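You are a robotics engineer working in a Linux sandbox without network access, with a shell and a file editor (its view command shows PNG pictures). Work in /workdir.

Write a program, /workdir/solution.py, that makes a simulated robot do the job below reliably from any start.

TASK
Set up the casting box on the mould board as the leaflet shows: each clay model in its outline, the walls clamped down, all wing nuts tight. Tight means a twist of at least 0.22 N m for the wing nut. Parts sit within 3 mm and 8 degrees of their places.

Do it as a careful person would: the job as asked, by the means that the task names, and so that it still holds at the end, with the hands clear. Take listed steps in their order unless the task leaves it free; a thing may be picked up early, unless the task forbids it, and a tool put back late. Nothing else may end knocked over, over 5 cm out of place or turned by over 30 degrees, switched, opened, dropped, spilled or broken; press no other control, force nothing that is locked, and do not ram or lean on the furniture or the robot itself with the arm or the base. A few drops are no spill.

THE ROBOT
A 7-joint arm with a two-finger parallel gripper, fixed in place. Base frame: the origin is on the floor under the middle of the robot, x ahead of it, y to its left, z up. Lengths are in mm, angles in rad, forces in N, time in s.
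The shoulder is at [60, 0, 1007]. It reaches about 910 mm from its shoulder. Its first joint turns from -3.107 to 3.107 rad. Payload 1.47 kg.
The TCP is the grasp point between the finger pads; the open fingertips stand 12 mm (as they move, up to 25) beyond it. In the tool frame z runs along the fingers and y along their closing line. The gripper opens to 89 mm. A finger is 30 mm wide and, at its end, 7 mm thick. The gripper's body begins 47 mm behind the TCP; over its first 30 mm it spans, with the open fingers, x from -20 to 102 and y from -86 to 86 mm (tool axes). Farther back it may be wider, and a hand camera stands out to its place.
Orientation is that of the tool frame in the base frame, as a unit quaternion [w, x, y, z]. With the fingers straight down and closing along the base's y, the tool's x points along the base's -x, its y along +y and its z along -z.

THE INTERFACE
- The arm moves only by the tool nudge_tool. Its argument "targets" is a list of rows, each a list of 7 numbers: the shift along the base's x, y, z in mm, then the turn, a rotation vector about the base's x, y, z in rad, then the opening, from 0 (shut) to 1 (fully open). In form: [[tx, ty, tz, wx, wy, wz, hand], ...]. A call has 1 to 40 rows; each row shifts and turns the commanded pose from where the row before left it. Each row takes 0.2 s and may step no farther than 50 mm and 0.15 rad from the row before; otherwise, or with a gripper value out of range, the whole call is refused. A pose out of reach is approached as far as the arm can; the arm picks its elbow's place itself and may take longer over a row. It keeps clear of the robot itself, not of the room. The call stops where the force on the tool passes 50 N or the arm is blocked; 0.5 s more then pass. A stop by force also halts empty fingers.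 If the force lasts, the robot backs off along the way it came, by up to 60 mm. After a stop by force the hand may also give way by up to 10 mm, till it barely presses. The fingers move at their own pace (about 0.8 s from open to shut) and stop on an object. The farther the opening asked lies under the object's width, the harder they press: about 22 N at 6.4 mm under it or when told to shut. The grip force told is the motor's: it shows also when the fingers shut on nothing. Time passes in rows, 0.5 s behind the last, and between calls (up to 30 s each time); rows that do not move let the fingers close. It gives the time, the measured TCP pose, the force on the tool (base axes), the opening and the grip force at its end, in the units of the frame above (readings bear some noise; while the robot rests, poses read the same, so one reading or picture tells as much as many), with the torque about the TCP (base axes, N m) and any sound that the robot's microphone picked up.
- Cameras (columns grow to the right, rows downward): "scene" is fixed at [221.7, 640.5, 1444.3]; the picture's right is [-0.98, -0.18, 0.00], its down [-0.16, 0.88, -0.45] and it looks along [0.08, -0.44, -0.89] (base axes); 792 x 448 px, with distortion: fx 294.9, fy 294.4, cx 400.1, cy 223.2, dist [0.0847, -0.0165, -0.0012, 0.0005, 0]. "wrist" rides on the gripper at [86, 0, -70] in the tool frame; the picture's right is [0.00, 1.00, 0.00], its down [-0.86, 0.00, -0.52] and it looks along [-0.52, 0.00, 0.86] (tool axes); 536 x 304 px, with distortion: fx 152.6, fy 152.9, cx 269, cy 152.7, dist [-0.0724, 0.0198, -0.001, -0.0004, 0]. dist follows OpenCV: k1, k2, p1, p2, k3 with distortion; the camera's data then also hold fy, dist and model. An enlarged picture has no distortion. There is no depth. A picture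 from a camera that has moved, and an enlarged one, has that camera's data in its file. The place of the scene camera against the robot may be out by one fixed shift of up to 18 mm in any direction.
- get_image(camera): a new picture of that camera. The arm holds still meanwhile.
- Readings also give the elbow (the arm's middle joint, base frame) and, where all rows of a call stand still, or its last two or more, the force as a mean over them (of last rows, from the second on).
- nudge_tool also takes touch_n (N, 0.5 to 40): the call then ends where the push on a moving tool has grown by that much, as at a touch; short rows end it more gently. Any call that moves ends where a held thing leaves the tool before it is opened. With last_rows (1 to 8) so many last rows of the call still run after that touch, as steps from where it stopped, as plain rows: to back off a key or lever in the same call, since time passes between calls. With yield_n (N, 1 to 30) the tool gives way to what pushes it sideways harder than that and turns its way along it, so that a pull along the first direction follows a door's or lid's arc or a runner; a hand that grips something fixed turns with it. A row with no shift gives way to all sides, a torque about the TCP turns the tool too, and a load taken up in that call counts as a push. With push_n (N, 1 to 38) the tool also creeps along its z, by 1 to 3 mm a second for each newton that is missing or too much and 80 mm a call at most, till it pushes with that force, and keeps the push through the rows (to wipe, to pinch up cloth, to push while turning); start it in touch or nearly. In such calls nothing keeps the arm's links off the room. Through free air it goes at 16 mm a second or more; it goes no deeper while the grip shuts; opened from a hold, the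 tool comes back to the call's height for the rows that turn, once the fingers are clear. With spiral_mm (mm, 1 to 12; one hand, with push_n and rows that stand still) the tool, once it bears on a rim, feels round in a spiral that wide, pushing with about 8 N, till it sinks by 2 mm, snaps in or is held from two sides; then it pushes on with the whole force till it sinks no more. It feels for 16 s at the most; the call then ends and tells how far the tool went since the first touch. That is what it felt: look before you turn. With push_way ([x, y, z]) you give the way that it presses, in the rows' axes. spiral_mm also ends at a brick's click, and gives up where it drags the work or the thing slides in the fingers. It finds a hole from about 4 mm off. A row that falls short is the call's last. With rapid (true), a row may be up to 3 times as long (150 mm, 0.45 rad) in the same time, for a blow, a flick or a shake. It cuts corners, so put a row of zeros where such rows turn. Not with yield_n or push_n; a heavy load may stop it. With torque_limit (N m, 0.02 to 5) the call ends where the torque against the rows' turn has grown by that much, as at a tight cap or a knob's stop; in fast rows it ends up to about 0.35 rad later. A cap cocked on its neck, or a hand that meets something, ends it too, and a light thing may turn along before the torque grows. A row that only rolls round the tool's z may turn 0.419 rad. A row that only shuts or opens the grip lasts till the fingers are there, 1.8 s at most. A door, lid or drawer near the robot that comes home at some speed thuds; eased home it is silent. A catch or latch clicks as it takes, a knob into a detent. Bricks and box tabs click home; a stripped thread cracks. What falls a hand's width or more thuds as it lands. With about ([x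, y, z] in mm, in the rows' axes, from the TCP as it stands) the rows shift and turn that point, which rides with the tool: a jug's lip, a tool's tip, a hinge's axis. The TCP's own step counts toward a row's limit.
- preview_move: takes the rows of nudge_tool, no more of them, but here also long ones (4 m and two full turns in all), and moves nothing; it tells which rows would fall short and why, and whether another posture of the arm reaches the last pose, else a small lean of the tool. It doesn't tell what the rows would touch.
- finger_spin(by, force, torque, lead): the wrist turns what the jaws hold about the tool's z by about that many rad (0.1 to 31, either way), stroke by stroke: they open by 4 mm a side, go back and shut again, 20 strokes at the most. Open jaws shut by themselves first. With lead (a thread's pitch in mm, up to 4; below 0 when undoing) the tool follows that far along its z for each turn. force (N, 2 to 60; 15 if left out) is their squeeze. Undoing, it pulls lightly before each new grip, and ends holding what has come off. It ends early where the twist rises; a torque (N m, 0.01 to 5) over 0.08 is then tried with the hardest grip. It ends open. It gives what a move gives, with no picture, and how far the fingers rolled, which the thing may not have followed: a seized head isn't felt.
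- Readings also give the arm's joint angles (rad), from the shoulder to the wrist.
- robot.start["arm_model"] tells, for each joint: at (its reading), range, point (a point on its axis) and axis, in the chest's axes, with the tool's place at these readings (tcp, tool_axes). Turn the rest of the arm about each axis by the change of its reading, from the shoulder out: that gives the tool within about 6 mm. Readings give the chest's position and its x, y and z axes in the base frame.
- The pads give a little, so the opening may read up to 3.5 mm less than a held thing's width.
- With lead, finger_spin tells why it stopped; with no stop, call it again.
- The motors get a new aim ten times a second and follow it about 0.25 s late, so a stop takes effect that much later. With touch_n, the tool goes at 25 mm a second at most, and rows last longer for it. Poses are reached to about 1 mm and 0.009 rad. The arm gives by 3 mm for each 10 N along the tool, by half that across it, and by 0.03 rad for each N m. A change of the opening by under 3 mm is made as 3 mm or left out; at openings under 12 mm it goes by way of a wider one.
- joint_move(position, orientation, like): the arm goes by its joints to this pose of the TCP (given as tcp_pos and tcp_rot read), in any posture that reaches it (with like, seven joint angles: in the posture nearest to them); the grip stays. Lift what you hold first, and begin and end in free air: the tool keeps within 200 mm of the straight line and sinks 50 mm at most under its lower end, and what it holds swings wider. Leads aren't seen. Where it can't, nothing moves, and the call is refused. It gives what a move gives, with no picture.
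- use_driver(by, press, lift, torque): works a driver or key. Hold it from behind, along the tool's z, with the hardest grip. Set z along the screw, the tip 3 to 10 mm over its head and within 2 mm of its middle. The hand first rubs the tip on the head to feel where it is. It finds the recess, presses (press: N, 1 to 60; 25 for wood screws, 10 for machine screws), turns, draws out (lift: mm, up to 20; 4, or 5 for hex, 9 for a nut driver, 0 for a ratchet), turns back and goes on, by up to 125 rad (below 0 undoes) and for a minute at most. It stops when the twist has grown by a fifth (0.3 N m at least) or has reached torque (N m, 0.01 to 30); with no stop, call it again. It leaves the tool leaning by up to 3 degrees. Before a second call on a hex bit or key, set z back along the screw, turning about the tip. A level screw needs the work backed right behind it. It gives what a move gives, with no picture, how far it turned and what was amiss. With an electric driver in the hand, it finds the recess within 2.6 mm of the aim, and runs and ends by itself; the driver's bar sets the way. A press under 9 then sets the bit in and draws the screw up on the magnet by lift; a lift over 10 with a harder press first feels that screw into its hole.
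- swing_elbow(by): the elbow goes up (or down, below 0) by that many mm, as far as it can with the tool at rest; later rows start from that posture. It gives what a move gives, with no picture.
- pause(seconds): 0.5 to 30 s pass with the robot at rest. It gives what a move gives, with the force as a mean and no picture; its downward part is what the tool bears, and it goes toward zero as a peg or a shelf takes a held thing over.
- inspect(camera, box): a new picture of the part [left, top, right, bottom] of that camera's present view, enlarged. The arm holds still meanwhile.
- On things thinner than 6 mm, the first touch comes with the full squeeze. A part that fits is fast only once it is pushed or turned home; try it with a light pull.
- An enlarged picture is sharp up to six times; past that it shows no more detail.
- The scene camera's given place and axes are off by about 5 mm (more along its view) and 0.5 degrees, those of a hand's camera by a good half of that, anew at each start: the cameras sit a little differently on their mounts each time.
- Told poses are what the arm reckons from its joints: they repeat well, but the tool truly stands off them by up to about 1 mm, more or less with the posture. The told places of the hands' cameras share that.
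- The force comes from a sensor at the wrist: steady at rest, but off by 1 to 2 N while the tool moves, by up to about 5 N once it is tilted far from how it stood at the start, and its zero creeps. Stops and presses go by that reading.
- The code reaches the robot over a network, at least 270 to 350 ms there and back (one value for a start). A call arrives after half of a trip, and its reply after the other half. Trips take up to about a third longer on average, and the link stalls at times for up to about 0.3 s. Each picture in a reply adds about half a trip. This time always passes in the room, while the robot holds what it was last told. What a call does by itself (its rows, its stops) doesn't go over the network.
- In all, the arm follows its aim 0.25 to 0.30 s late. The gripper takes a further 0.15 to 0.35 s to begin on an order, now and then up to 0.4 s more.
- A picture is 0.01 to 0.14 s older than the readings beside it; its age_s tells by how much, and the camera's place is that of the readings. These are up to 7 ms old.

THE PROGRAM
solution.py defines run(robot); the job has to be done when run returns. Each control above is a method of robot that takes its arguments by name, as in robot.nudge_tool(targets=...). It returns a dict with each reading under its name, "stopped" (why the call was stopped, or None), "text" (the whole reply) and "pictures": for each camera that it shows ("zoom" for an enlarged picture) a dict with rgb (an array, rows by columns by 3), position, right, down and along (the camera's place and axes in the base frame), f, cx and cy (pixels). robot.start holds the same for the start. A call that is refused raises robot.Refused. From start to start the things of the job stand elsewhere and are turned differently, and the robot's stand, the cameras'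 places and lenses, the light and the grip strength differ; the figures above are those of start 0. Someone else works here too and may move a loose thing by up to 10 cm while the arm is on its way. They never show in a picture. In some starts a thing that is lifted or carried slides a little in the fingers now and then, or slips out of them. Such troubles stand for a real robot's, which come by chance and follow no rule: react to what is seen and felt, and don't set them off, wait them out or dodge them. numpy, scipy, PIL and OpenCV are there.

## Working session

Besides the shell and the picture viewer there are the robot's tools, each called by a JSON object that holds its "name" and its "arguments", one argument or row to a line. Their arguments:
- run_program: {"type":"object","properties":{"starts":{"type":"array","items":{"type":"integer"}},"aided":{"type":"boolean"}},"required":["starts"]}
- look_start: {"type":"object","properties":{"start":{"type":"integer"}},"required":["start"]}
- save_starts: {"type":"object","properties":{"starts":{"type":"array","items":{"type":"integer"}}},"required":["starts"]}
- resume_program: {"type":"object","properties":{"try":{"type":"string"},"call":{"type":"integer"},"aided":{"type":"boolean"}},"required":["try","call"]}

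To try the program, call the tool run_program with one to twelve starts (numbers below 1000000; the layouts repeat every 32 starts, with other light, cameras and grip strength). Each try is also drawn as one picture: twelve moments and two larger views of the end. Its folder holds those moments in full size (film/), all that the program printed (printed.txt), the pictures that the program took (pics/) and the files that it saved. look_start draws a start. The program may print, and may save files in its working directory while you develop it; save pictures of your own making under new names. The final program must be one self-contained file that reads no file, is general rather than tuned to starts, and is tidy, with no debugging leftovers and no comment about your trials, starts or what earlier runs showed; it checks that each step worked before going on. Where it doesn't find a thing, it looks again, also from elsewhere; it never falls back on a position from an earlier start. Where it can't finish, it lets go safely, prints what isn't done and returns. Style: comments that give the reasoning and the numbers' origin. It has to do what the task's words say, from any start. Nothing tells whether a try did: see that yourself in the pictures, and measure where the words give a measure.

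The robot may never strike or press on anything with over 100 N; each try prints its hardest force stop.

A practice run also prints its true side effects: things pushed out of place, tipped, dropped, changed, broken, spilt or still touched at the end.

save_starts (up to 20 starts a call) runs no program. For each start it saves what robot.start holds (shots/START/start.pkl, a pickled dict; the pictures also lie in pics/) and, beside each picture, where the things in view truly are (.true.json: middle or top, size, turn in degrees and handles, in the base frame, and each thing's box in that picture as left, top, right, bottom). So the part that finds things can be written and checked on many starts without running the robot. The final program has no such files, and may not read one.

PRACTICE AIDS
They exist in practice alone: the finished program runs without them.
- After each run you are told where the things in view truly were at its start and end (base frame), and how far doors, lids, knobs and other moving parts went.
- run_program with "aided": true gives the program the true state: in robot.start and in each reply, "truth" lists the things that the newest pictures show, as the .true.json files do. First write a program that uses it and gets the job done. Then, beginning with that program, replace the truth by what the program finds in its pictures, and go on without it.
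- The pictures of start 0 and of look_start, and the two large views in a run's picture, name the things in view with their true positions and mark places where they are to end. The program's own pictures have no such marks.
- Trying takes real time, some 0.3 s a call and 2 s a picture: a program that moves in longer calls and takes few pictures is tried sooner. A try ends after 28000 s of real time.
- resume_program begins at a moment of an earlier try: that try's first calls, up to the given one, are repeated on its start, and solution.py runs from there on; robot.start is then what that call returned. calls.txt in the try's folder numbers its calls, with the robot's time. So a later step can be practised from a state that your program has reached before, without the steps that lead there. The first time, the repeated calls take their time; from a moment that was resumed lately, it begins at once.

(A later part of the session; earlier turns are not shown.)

```bash
cd /workdir && s(){ echo "== $1"; sed -n "$2p" runs/021_start$1/printed.txt | grep -v '^Trying' | sed -e "s/; the commanded pose is now the measured one//" -e "s/nudge_tool {'push_n': 8, 'spiral_mm': 3, 'push_way': \[0, 0, -1\]}/SPIRAL/" | cut -c1-170; }; declare -f s > dev/s.sh; s 2 57,76; s 6 45,78; s 7 58,73; s 5 52,68
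```

```text
== 2
 140  346 pick long wall w 8.8 gap 8.7 play 7.0 polar [-0.82, -0.0, -0.0] J3 0.24
 142  355  hold [ 4.   0.2  5.   0.1  4.  -0. ] sup 0.89
 144  360   lower 7.3 True err [0.2, 0.14, 0.05]
 145  362   lower 4.6 True err [-0.4, 0.94, 0.05]
 145  362  seated [-0.6  0.7  0.5  0.2 -0.4  0.1] F [ 0.1 -0.1  0.7]
 148  366  sits long wall True [-0.7  0.5  0.1  0.   0.  -0. ] sup 0.62
 148  366 == installed long wall
 150  370 locate long wall True [130.9 551.8 772.4] moved 0.3 merit [1.16, 0.73] r 556
 155  384   ! nudge_tool {} stopped in row 5: the held thing left the tool [] gap 0.0 F [0.3, 0.0, -0.1]
 156  385   FAILED the long wall slipped out of the fingers
 160  393 locate long wall True [130.9 552.2 772.6] moved 30.0 merit [1.17, 0.59] r 557
 165  407 pick long wall w 8.7 gap 8.7 play 7.0 polar [-0.76, -0.0, -0.0] J3 0.38
 167  415  hold [ 0.3  0.3 -0.   0.2  0.8 -0. ] sup 0.80
 169  419   lower 5.0 True err [-0.12, -0.12, -0.1]
 170  421   lower 4.2 True err [-0.22, -0.02, 0.04]
 170  421  seated [ 0.4  0.1  0.1  0.1 -0.5 -0. ] F [ 0.2 -0.2 -0.8]
 173  425  sits long wall True [-0.4  0.2 -0.  -0.1 -0.1 -0.2] sup 0.67
 173  425 == installed long wall
 176  431 locate short wall True [ 94.4 523.8 772.6] moved 0.4 merit [1.25, 0.82] r 525
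== 6
 136  333 == installed leaf
 139  338  sits heart True [ 0.4  0.1 -0.  -0.   0.   0. ] sup 0.74
 139  338  sits owl True [ 0.7 -0.4  0.   0.   0.   0.3] sup 0.86
 139  338  sits bear True [ 0.4  0.1 -0.   0.  -0.  -1. ] sup 0.76
 139  338  sits leaf True [ 0.7 -0.  -0.   0.  -0.  -0.1] sup 0.71
 139  338  sits paw True [0.7 0.1 0.  0.  0.  1.1] sup 0.73
 139  338  sits pig True [ 0.6 -0.4 -0.   0.   0.  -0.1] sup 0.82
 139  338 == installed owl
 142  344 locate long wall True [543.4 392.6 772.8] moved 1.0 merit [1.08, 0.53] r 623
 147  359   ! nudge_tool {} stopped in row 5: the held thing left the tool [] gap 0.0 F [-0.5, 0.3, -0.2]
 148  360   FAILED the long wall slipped out of the fingers
 152  368 locate long wall True [498.4 399.9 772.8] moved 0.8 merit [1.08, 0.65] r 593
 157  383 pick long wall w 8.8 gap 8.8 play 6.0 polar [-0.66, -0.02, -0.14] J3 0.23
 159  394   lower 8.3 True err [0.78, 0.37, 0.11]
 161  398  aside [ 660.6 -153.2  858.1]
 169  421 locate long wall True [ 660.9 -163.3  772.7] moved 1.2 merit [0.97, 0.73] r 623
 169  421 locate long wall True [ 660.9 -163.3  772.7] moved 9.5 merit [0.97, 0.73] r 623
 173  431   FAILED the jaws shut to 0 mm, the long wall measures 9
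 179  445 locate long wall True [ 661.9 -164.2  772.7] moved 1.4 merit [0.94, 0.69] r 624
 183  456   FAILED the jaws shut to 0 mm, the long wall measures 9
 187  465 locate long wall True [547.7 394.7 773. ] moved 30.9 merit [0.93, 0.63] r 627
 192  479 pick long wall w 8.7 gap 8.8 play 7.0 polar [-0.71, -0.0, 0.0] J3 0.32
 194  483  hold [ 1.   0.5 -0.5  0.2  0.3  0.1] sup 0.61
 196  488   lower 4.6 True err [0.63, 0.12, 0.08]
 196  488  seated [ 0.2 -0.7  0.6  0.1  0.   0.2] F [-0.4  0.   0.5]
 199  491  sits long wall True [ 0.2 -0.1  0.  -0.   0.   0.2] sup 0.84
 199  491 == installed long wall
 203  501 locate long wall True [ 664.2 -165.9  772.7] moved 2.9 merit [0.98, 0.72] r 626
 207  512   FAILED the jaws shut to 0 mm, the long wall measures 9
 213  526 locate long wall True [ 663.9 -165.5  772.7] moved 0.5 merit [0.96, 0.69] r 626
== 7
 136  335  sits long wall True [ 0.3 -0.1  0.1  0.2 -0.1 -0. ] sup 0.78
 136  335 == installed long wall
 138  341 locate long wall True [208.3 554.  772.3] moved 0.4 merit [1.29, 0.86] r 574
 143  356   ! nudge_tool {} stopped in row 5: the held thing left the tool [] gap 0.0 F [0.4, -0.6, -0.3]
 144  357   FAILED the long wall slipped out of the fingers
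 148  364 locate long wall True [207.3 554.4 772.2] moved 30.1 merit [1.26, 0.83] r 574
 153  379 pick long wall w 8.6 gap 8.7 play 7.0 polar [-1.47, -0.0, -0.0] J3 0.16
 155  387  hold [ 0.5  0.4  2.6  0.1  2.3 -0.1] sup 0.85
 157  392   lower 9.8 True err [-0.03, 0.41, 0.07]
 158  393   lower 8.9 True err [-0.13, 0.11, 0.07]
 159  402   ! SPIRAL stopped in row 2: it sank and bears again, or is held from two sides [] gap 8.7 F [0.8, -0.2, -0.9]
 160  403  seated [ 0.1 -1.   0.7  2.7  0.2  0.3] F [ 1.3 -0.3 -0.5]
 163  407  sits long wall True [-0.4 -0.7 -0.  -0.1 -0.1  0. ] sup 0.89
 163  407 == installed long wall
 165  413 locate short wall True [162.6 424.  772.5] moved 1.8 merit [1.28, 0.82] r 436
== 5
 124  280 == installed owl
 127  286 locate long wall True [414.7 252.4 772. ] moved 0.6 merit [1.01, 0.64] r 435
 132  300 pick long wall w 8.7 gap 8.7 play 7.0 polar [-0.89, -0.0, 0.0] J3 -0.03
 134  309  hold [-1.4 -0.2  1.  -0.1  0.7 -0. ] sup 0.71
 136  313   lower 9.1 True err [0.28, 0.61, 0.18]
 137  314   lower 9.1 True err [0.48, 0.31, 0.18]
 138  323   ! SPIRAL stopped in row 2: it sank and bears again, or is held from two sides [] gap 9.1 F [1.4, 0.6, -0.9]
 140  342   ! SPIRAL  [] gap 9.1 F [-3.4, 2.5, 9.2]
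 141  358   ! SPIRAL  [] gap 9.1 F [1.3, -0.5, 8.4]
 141  358  seated [-4.6  0.2  0.8  2.7 -0.3 -0. ] F [ 1.3 -0.5  8.4]
 143  363   FAILED the arm didn't arrive: it fell short
 147  370 locate long wall True [513.6 -47.2 783.6] moved 6.3 merit [0.49, 0.48] r 456
 152  386 pick long wall w 10.1 gap 9.1 play 6.0 polar [1.45, 0.0, 0.0] J3 -0.21
 154  396   lower 5.7 True err [0.1, -0.04, 0.0]
 156  400  aside [623.3 205.4 853.3]
 158  404 locate long wall True [624.  204.7 771.5] moved 0.2 merit [1.04, 0.85] r 600
```

View /workdir/runs/021_start6/film.png

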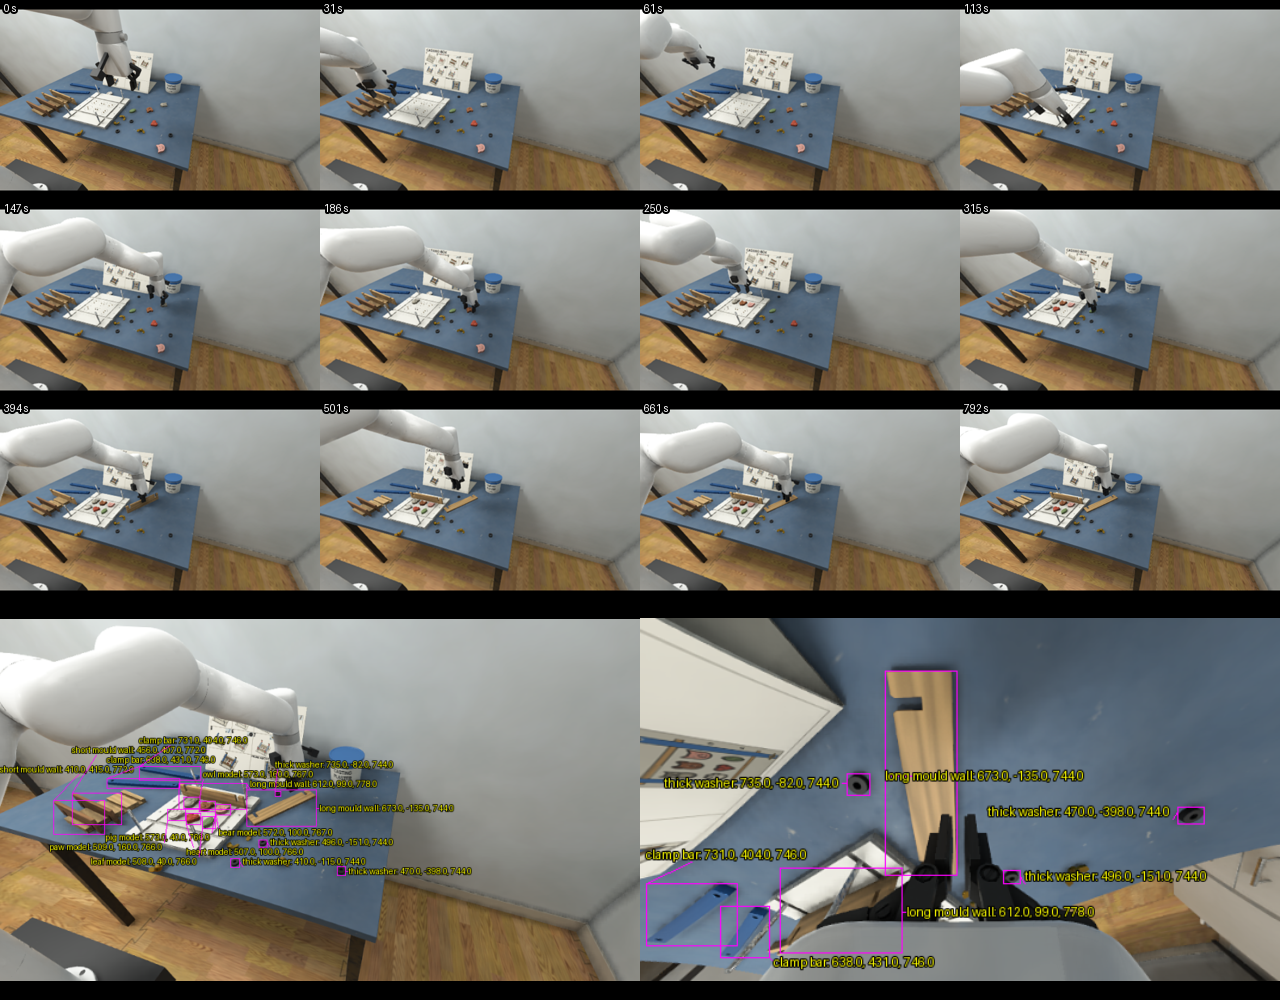

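```bash
cd /workdir && wc -l dev/p*.py && cat mk.sh && cat dev/p1.py dev/p2.py
```

```text
  358 dev/p1.py
  118 dev/p2.py
  182 dev/p3.py
  201 dev/p4.py
  154 dev/p5.py
  139 dev/p6.py
  149 dev/p7.py
  214 dev/p8.py
  219 dev/p9.py
 1734 total
cd /workdir; cat dev/p[0-9].py ${1:+dev/$1.py} > solution.py; python3 -c "import solution"
import contextlib
import functools
import itertools

import cv2
import numpy as np
from scipy import fft, ndimage, optimize
from scipy.spatial.transform import Rotation

# ---------------------------------------------------------------------------
# Poses are 4 x 4 matrices; lengths are in mm, angles in rad.
# ---------------------------------------------------------------------------
UP = np.array([0.0, 0.0, 1.0])


def pose(p=(0, 0, 0), turn=(0, 0, 0)):
    """The pose at p, turned by the rotation vector turn."""
    T = np.eye(4)
    T[:3, :3] = Rotation.from_rotvec(turn).as_matrix()
    T[:3, 3] = p
    return T


def flat(x, y, z, yaw=0.0):
    return pose((x, y, z), (0, 0, yaw))


def inv(T):
    return np.linalg.inv(T)


def apply(T, points):
    return np.asarray(points, float) @ T[:3, :3].T + T[:3, 3]


def rotvec(T):
    return Rotation.from_matrix(T[:3, :3]).as_rotvec()


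def yaw_of(T):
    return np.arctan2(T[1, 0], T[0, 0])


def lean_of(T):
    """The angle between a pose's z axis and the vertical."""
    return np.arccos(np.clip(T[2, 2], -1, 1))


def wrap(angle, period=2 * np.pi):
    return (angle + period / 2) % period - period / 2


def unit(v):
    v = np.asarray(v, float)
    return v / np.maximum(np.linalg.norm(v, axis=-1, keepdims=True), 1e-9)


def shifted(T, shift):
    """T moved by a shift in the outer frame."""
    return pose(shift) @ T


def box(points, T, margin):
    """The corners of a box round points that are given in the frame T."""
    return apply(T, list(itertools.product(*zip(points.min(0) - margin, points.max(0) + margin))))


def stepped(T, step, axes):
    """T shifted by step[:3] and turned about its origin by step[3:], both given in axes."""
    out = T.copy()
    out[:3, :3] = Rotation.from_rotvec(axes @ step[3:]).as_matrix() @ T[:3, :3]
    out[:3, 3] += axes @ step[:3]
    return out


def difference(T, start, axes):
    """The step that leads from start to T (the inverse of stepped)."""
    return np.r_[axes.T @ (T[:3, 3] - start[:3, 3]), axes.T @ rotvec(T @ inv(start))]


# ---------------------------------------------------------------------------
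# Shapes: unions of convex prisms, with the edges that a camera can see.
# ---------------------------------------------------------------------------
def oval(x, y, a, b=None, sides=40):
    t = np.linspace(0, 2 * np.pi, sides, endpoint=False)
    return np.c_[x + a * np.cos(t), y + (b or a) * np.sin(t)]


def rect(x0, x1, y0, y1):
    return np.array([[x0, y0], [x1, y0], [x1, y1], [x0, y1]], float)


def mirrored(*polygons):
    """The polygons and their mirror images across x = 0."""
    return [np.array(p, float) * (s, 1) for p in polygons for s in (1, -1)]


# Stands a prism that is drawn in x and y up, so that its drawing lies in x and z.
STANDING = pose(turn=(np.pi / 2, 0, 0))


class Shape:
    lines = False

    def __init__(self, prisms, holes=(), step=1.5, bevel=0.0):
        """prisms: (convex polygon, from z, to z[, frame]); holes: rims as (x, y, z, radius, facing).

        The edges are sampled every step mm. bevel is how far rounding sets an edge back.
        """
        self.hulls, self.corners, samples = [], [], []
        for polygon, z0, z1, *frame in prisms:
            samples.append(self._add_prism(np.array(polygon, float), z0, z1, *frame or [np.eye(4)], step))
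        samples = np.vstack(samples)
        point, _, face_a, face_b = np.split(samples[:, :12], 4, axis=1)
        # An edge that lies inside the union or flush in a neighbour's face doesn't show.
        buried = self.holds(point + 0.2 * face_a - 0.1 * face_b) | self.holds(point + 0.2 * face_b - 0.1 * face_a)
        samples[:, :3] -= bevel * unit(face_a + face_b) * samples[:, 12:]
        samples = [samples[~buried]]
        for x, y, z, radius, facing in holes:
            t = np.linspace(0, 2 * np.pi, 28, endpoint=False)
            out = np.c_[np.cos(t), np.sin(t), 0 * t]
            face = np.tile(facing * UP, (len(t), 1))
            samples.append(np.c_[(x, y, z) + radius * out, np.cross(UP, out), face, face, 1 + 0 * t])
        samples = np.vstack(samples)
        self.point, self.tangent, self.face_a, self.face_b = np.split(samples[:, :12], 4, axis=1)
        self.sharp = samples[:, 12] > 0
        self.bevel = bevel
        self.vertices = np.vstack(self.corners)
        self.middle = (self.vertices.min(0) + self.vertices.max(0)) / 2
        self.radius = np.linalg.norm(self.vertices - self.middle, axis=1).max()

    def _add_prism(self, a, z0, z1, frame, step):
        if cv2.contourArea(a.astype(np.float32), True) < 0:
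            a = a[::-1]
        low, high = (np.c_[a, np.full(len(a), z)] for z in (z0, z1))
        side = unit(np.cross(np.roll(low, -1, 0) - low, UP))
        edges = []
        for i in range(len(a)):
            j = (i + 1) % len(a)
            # Sides that meet at under 25 degrees stand for one curved face.
            edges += [(low[i], low[j], side[i], -UP, 1), (high[i], high[j], side[i], UP, 1),
                      (low[j], high[j], side[i], side[j], side[i] @ side[j] < 0.9)]
        samples = []
        for p, q, face_a, face_b, sharp in edges:
            n = max(1, round(np.linalg.norm(q - p) / step))
            points = apply(frame, p + (np.arange(n)[:, None] + 0.5) / n * (q - p))
            ways = np.array([unit(q - p), face_a, face_b]) @ frame[:3, :3].T
            samples.append(np.c_[points, np.tile(np.r_[ways.ravel(), sharp], (n, 1))])
        normals = np.vstack([side, UP, -UP]) @ frame[:3, :3].T
        self.hulls.append((normals, (normals * apply(frame, np.vstack([low, high[0], low[0]]))).sum(1)))
        self.corners.append(apply(frame, np.vstack([low, high])))
        return np.vstack(samples)

    def holds(self, points):
        return np.any([(points @ normals.T < offsets).all(1) for normals, offsets in self.hulls], axis=0)

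    def hides(self, points, eye, margin):
        """Which points the shape, grown by margin, hides from the eye (all in its own frame)."""
        ray, hidden = eye - points, np.zeros(len(points), bool)
        if (np.linalg.norm(np.cross(unit(ray), self.middle - eye), axis=1) > self.radius + 2).all():
            return hidden
        for normals, offsets in self.hulls:
            rate = ray @ normals.T + 1e-9
            cut = (offsets + margin - points @ normals.T) / rate
            enter = np.where(rate < 0, cut, 0).max(1).clip(0)
            hidden |= np.where(rate > 0, cut, 1).min(1).clip(None, 1) > enter
        return hidden

    def edges_from(self, eye):
        """Indices of the edge samples that show from a point in the shape's own frame."""
        ray = eye - self.point
        front_a, front_b = (ray * self.face_a).sum(1) > 0, (ray * self.face_b).sum(1) > 0
        seen = np.flatnonzero(np.where(self.sharp, front_a | front_b, front_a != front_b))
        return seen[~self.hides(self.point[seen], eye, -0.15 - self.bevel)]

    def edges_seen(self, T, picture, screens=()):
        """Indices of the edge samples that show in a picture with the shape at T.

        screens: other things, as (shape, pose), that may stand in the way.
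        """
        shown = picture.shows(apply(T, self.point), 4)
        if not shown.any():
            return np.flatnonzero(shown)
        seen = self.edges_from(apply(inv(T), picture.eye))
        seen = seen[shown[seen]]
        for shape, place in picture.screens + list(screens):
            to_screen = inv(place)
            seen = seen[~shape.hides(apply(to_screen @ T, self.point[seen]), apply(to_screen, picture.eye), 0.7)]
        return seen


# ---------------------------------------------------------------------------
# Pictures, and fitting shapes to the edges in them.
# ---------------------------------------------------------------------------
def told_camera(data):
    T = np.eye(4)
    u, _, v = np.linalg.svd(np.array([data["right"], data["down"], data["along"]]).T)
    T[:3, :3], T[:3, 3] = u @ v, data["position"]
    return T


class Picture:
    def __init__(self, data, correction=np.eye(4), screens=()):
        """correction: the camera's true pose in the frame of its told pose. screens: the fingers."""
        self.rgb, self.screens = data["rgb"], list(screens)
        self.f = np.array([data["f"], data.get("fy", data["f"])])
        self.centre = np.array([data["cx"], data["cy"]]) - 0.5    # told from the first pixel's corner
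        self.dist = data.get("dist")
        self.told = told_camera(data)
        self.correct(correction)
        # The square root evens out the contrast of edges in light and in shade.
        self.tone = cv2.GaussianBlur(np.sqrt(self.rgb.astype(np.float32) + 8), (0, 0), 0.9)
        self._tensors = {}

    def correct(self, correction):
        self.camera = self.told @ correction
        self.eye = self.camera[:3, 3]

    def local(self, points):
        return (points - self.eye) @ self.camera[:3, :3]

    def project(self, points):
        X = self.local(np.asarray(points, float))
        xy = X[..., :2] / np.maximum(X[..., 2:], 1e-3)
        if self.dist is not None:
            k1, k2, p1, p2, k3 = self.dist
            x, y = xy[..., 0].clip(-4, 4), xy[..., 1].clip(-4, 4)
            r2 = x * x + y * y
            k = 1 + r2 * (k1 + r2 * (k2 + r2 * k3))
            k = np.where(r2 < 5, k, 9)    # the lens polynomial means nothing far outside the view
            xy = np.stack([x * k + 2 * p1 * x * y + p2 * (r2 + 2 * x * x),
                           y * k + 2 * p2 * x * y + p1 * (r2 + 2 * y * y)], -1)
        return xy * self.f + self.centre

    def shows(self, points, border=0):
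        uv = self.project(points)
        size = np.array(self.rgb.shape[1::-1])
        return (self.local(points)[..., 2] > 5) & (uv >= border).all(-1) & (uv <= size - 1 - border).all(-1)

    def pixels_per_mm(self, points):
        return self.f[0] / self.local(points)[..., 2]

    def sample(self, image, pixels):
        uv = pixels.astype(np.float32)
        return cv2.remap(image, uv[..., 0], uv[..., 1], cv2.INTER_LINEAR, borderMode=cv2.BORDER_REPLICATE)

    def across(self, points, tangents):
        """The pixels of edge points and the edges' normals in the picture."""
        uv = self.project(points)
        return uv, unit(self.project(points + 0.2 * tangents) - uv)[:, ::-1] * (1, -1)

    def edge_score(self, pixels, normals, blur):
        """From 0 to 1: how well the picture, blurred by so many pixels, shows an edge with this normal."""
        blur = max(1, round(blur))
        if blur not in self._tensors:
            tone = cv2.GaussianBlur(self.tone, (0, 0), blur)
            gx, gy = (cv2.Sobel(tone, -1, i, 1 - i, scale=blur / 8) for i in (1, 0))
            self._tensors[blur] = np.dstack([(gx * gx).sum(2), (gx * gy).sum(2), (gy * gy).sum(2)])
        xx, xy, yy = np.moveaxis(self.sample(self._tensors[blur], pixels), -1, 0)
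        nx, ny = normals.T
        over = xx * nx * nx + 2 * xy * nx * ny + yy * ny * ny
        strength = (np.sqrt(over.clip(0)) - 1.5 * np.sqrt((xx + yy - over).clip(0))).clip(0)
        return strength / (strength + 0.3)

    def find_edges(self, points, tangents, reach, lines=False):
        """Looks reach mm to both sides of predicted edge points (or of thin dark lines).

        Returns the pixels found, the normals, and a weight from 0 to 1 for each.
        """
        uv, normals = self.across(points, tangents)
        span = np.maximum(reach * self.pixels_per_mm(points), 2.0)
        steps = np.arange(-np.ceil(span.max()) - 2, np.ceil(span.max()) + 2.1, 0.5)
        profile = self.sample(self.tone, uv[:, None] + steps[:, None] * normals[:, None])
        if lines:
            strength = ndimage.gaussian_filter1d(profile.mean(2), 2.0, axis=1, order=2).clip(0) * 16
        else:
            strength = np.linalg.norm(np.gradient(profile, axis=1), axis=2) * 2
        left, mid, right = strength[:, :-2], strength[:, 1:-1], strength[:, 2:]
        near = np.exp(-(steps[1:-1] / span[:, None]) ** 2) * (np.abs(steps[1:-1]) <= span[:, None])
        merit = (mid >= left) & (mid > right) & (mid > 0.08)
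        merit = merit * mid / (mid + 0.4) * near
        best = (np.arange(len(uv)), merit.argmax(1))
        left, mid, right = left[best], mid[best], right[best]
        offset = steps[1:-1][best[1]] + 0.25 * (right - left) / np.maximum(2 * mid - left - right, 1e-6)
        weight = np.where(merit[best] > 0, mid / (mid + 0.2), 0)
        return uv + np.where(weight > 0, offset, 0)[:, None] * normals, normals, weight


class Fit:
    """A fitted pose. support: the share of the edges in view that were found where it puts them."""

    def __init__(self, T, support, count):
        self.T, self.support, self.count = T, support, count


def refine(shape, T, pictures, spread, axes=np.eye(3), expected=None, screens=(),
           reaches=(2.5, 1.8, 1.2, 0.8, 0.6, 0.5)):
    """Gauss-Newton fit of a shape's edges, starting at T and searching ever less far.

    spread: how far the pose may be from expected (three shifts and three turns, in axes).
    """
    expected = T if expected is None else expected
    nudges = np.diag([0.1] * 3 + [0.002] * 3)
    support = count = 0
    for reach in reaches:
        matches = []
        for picture in pictures:
            seen = shape.edges_seen(T, picture, screens)
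            if len(seen):
                points = apply(T, shape.point[seen])
                found = picture.find_edges(points, shape.tangent[seen] @ T[:3, :3].T, reach, shape.lines)
                matches.append((picture, shape.point[seen], picture.pixels_per_mm(points), *found))
        if not matches:
            return Fit(T, 0, 0)

        def misses(T):
            return np.concatenate([((p.project(apply(T, points)) - uv) * normals).sum(1) / scale
                                   for p, points, scale, uv, normals, _ in matches])

        trust = np.concatenate([m[-1] for m in matches])
        for _ in range(2):
            miss = misses(T)
            J = np.array([(misses(stepped(T, n, axes)) - miss) / n.sum() for n in nudges]).T
            # Neighbouring samples share their errors, so each counts as good to 0.5 mm only.
            weight = trust / (1 + (miss / (0.4 * reach)) ** 2) / 0.5 ** 2
            prior = 1 / np.square(spread)
            step = -np.linalg.solve(J.T * weight @ J + np.diag(prior),
                                    J.T @ (weight * miss) + prior * difference(T, expected, axes))
            T = stepped(T, step, axes)
        # An edge counts as found within 0.45 mm, or within 0.7 pixels where those are coarser.
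        slack = np.maximum(0.45, 0.7 / np.concatenate([m[2] for m in matches]))
        support, count = np.mean((trust > 0.3) & (np.abs(misses(T)) < slack)), len(trust)
    return Fit(T, support, count)


def sweep(shape, poses, shifts, pictures, blur, screens=(), keep=3):
    """Tries each pose with each shift on pictures blurred by blur mm; gives the best poses, shifted."""
    results = []
    for T in poses:
        total, count = np.zeros(len(shifts)), 0
        for picture in pictures:
            seen = shape.edges_seen(T, picture, screens)
            seen = seen[::max(1, len(seen) // 120)]
            if len(seen):
                points = apply(T, shape.point[seen])
                _, normals = picture.across(points, shape.tangent[seen] @ T[:3, :3].T)
                scale = picture.pixels_per_mm(points).mean()
                total += picture.edge_score(picture.project(points + shifts[:, None]), normals, blur * scale).sum(1)
                count += len(seen)
        results.append((total.max() / (count + 10), shifted(T, shifts[total.argmax()])))
    return [T for _, T in sorted(results, key=lambda r: -r[0])[:keep]]


def grid(a, b, half_a, half_b, step):
    """Shifts along the directions a and b."""
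    i, j = np.meshgrid(*(step * np.arange(-int(h / step), int(h / step) + 1) for h in (half_a, half_b)))
    return i.reshape(-1, 1) * np.asarray(a, float) + j.reshape(-1, 1) * np.asarray(b, float)


# ---------------------------------------------------------------------------
# The kit. Its sizes were measured in close-ups from the hand camera.
# Board frame: origin in the middle of its top, x along the long grooves,
# y toward the row of animals.
# ---------------------------------------------------------------------------
BOARD_HALF, BOARD_THICK = (142.0, 137.0), 18.0
GROOVE_X, GROOVE_Y, GROOVE_HALF, GROOVE_DEPTH = 100.0, 72.0, 5.25, 6.0
STUD_Y, STUD_TOP = 118.0, 84.2
STUDS = [(sx * GROOVE_X, sy * STUD_Y) for sy in (1, -1) for sx in (-1, 1)]
MODEL_THICK, WALL_HEIGHT, BAR_THICK, WASHER_THICK = 12.0, 52.0, 12.0, 8.0
WALL_TOP = WALL_HEIGHT - GROOVE_DEPTH
NUT_HEIGHT, NUT_SPAN, NUT_HUB = 21.0, 42.0, 8.0
PITCH = 1.25    # the studs are M8
THREAD_START = 7.7    # a nut slides down its stud until it is this far above its washer


def leaf_outline():
    t = np.linspace(-1, 1, 25)[:-1]
    half = np.c_[12.8 * (1 - t * t) ** 0.75, 22.8 * t]
    return [np.vstack([half, -half])]


# Each model's place on the board and the convex pieces of its outline.
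MODELS = {
    "owl": ((-60, 32), [oval(0, -6, 17), oval(0, 9, 16, 11)] + mirrored([(15.6, 23.6), (15.4, 11), (5.2, 18)])),
    "bear": ((0, 32), [oval(0, -3, 19, 17)] + mirrored(oval(14, 13, 7, sides=24))),
    "pig": ((60, 32), [oval(0, -2, 19, 17)] + mirrored([(19.8, 19.6), (17.4, 4), (4.3, 13)])),
    "paw": ((-60, -32), [oval(0, -6.2, 17, 14), rect(-12, 12, 0, 13)]
            + mirrored(oval(14.8, 5.6, 6.7, 7.8, 24), oval(6, 14.7, 6.2, 6.9, 24))),
    "heart": ((0, -32), [np.array([(0, -20.9), (18, -0.1), (0, 7), (-18, -0.1)])] + mirrored(oval(9.5, 7, 11))),
    "leaf": ((60, -32), leaf_outline()),
}


def wall_shape(half_length, slot, slots_up):
    """A 9 mm board with two slots, 10.7 mm wide and half its height deep, chamfered at their mouths."""
    a, b, c, h = slot - 5.35, slot + 5.35, 2.0, WALL_HEIGHT
    pieces = [np.array([(-a, 0), (a, 0), (a, h - c), (a - c, h), (c - a, h), (-a, h - c)]),
              rect(-half_length, half_length, 0, 25.4)]
    pieces += mirrored([(b, 0), (half_length, 0), (half_length, h), (b + c, h), (b, h - c)])
    return Shape([(p if slots_up else (0, h) + p * (1, -1), -4.5, 4.5, STANDING) for p in pieces],
                 step=2.0, bevel=0.3)


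def bar_shape():
    t = np.linspace(0, np.pi / 2, 6)
    corner = np.c_[128.5 + 4.5 * np.cos(t), 7.5 + 4.5 * np.sin(t)]
    outline = np.vstack([corner, corner[::-1] * (-1, 1), -corner, corner[::-1] * (1, -1)])
    return Shape([(outline, 0, BAR_THICK)], [(s * STUD_Y, 0, BAR_THICK, 4.75, 1) for s in (1, -1)],
                 step=2.5, bevel=0.15)


def nut_shape():
    """The origin is in the middle of the hub's foot, the wings spread along x."""
    wing = [(7, 1), (12.1, 2), (NUT_SPAN / 2, 9.9), (NUT_SPAN / 2, NUT_HEIGHT), (12.9, NUT_HEIGHT), (7, 11)]
    return Shape([(oval(0, 0, NUT_HUB, sides=28), 0, 10.9)] + [(w, -2, 2, STANDING) for w in mirrored(wing)],
                 [(0, 0, 0, 4.25, -1), (0, 0, 10.9, 4.25, 1)], step=1.0, bevel=0.15)


def board_shape():
    def fields(half, groove):
        return [(-half, -groove - GROOVE_HALF), (GROOVE_HALF - groove, groove - GROOVE_HALF),
                (groove + GROOVE_HALF, half)]

    x, y = BOARD_HALF
    prisms = [(rect(-x, x, -y, y), -BOARD_THICK, -GROOVE_DEPTH)]
    prisms += [(rect(*a, *b), -BOARD_THICK, 0) for a in fields(x, GROOVE_X) for b in fields(y, GROOVE_Y)]
    return Shape(prisms, step=3.0, bevel=0.3)


SHAPES = {name: Shape([(p, 0, MODEL_THICK) for p in pieces]) for name, (_, pieces) in MODELS.items()}
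SHAPES.update({
    "long wall": wall_shape(124.0, GROOVE_X, True),
    "short wall": wall_shape(96.0, GROOVE_Y, False),
    "bar": bar_shape(),
    "washer": Shape([(oval(0, 0, 11), 0, WASHER_THICK)], [(0, 0, WASHER_THICK, 4.6, 1)], bevel=0.3),
    "nut": nut_shape(),
    # The leaflet is an A3 sheet on a card stand, leaning back by 25 degrees.
    "leaflet": Shape([([(-97, 0), (97, 0), (29, 269)], -210, 210, flat(0, 0, 0, np.pi / 2) @ STANDING)], step=5.0),
    "tub": Shape([(oval(0, 0, 62), 0, 99), (oval(0, 0, 65), 99, 110)], step=4.0),
})
BOARD = board_shape()
RACK = Shape([(rect(-57, 57, -88, 88), 0, 17)], step=50)
# A stud ends in a 1 mm chamfer.
STUD = Shape([(oval(0, 0, 3.95, sides=20), 0, STUD_TOP - 1)], [(0, 0, STUD_TOP, 3.0, 1)], step=2.0)


class Outlines:
    """The lines printed on the board, which run 1.5 mm outside the models. They are fitted like a shape."""
    lines = True

    def __init__(self):
        points, tangents = [], []
        for name, (place, _) in MODELS.items():
            shape = SHAPES[name]
            foot = np.flatnonzero(shape.face_b[:, 2] < -0.5)
            line = shape.point[foot] + 1.5 * shape.face_a[foot]
            clear = np.linalg.norm(line[:, None] - shape.point[foot], axis=2).min(1) > 1.45
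            points.append(line[clear] + (*place, 0))
            tangents.append(shape.tangent[foot][clear])
        self.point, self.tangent = np.vstack(points), np.vstack(tangents)

    def edges_seen(self, T, picture, screens=()):
        return np.flatnonzero(picture.shows(apply(T, self.point), 4))


OUTLINES = Outlines()

# The places of the parts in the board frame, in the leaflet's order.
KIT = {name: [flat(*place, 0)] for name, (place, _) in MODELS.items()}
KIT.update({
    "long wall": [flat(0, side * GROOVE_Y, -GROOVE_DEPTH) for side in (1, -1)],
    "short wall": [flat(side * GROOVE_X, 0, -GROOVE_DEPTH, np.pi / 2) for side in (1, -1)],
    "bar": [flat(side * GROOVE_X, 0, WALL_TOP, np.pi / 2) for side in (1, -1)],
    "washer": [flat(x, y, WALL_TOP + BAR_THICK) for x, y in STUDS],
    "nut": [flat(x, y, WALL_TOP + BAR_THICK + WASHER_THICK) for x, y in STUDS],
})
```

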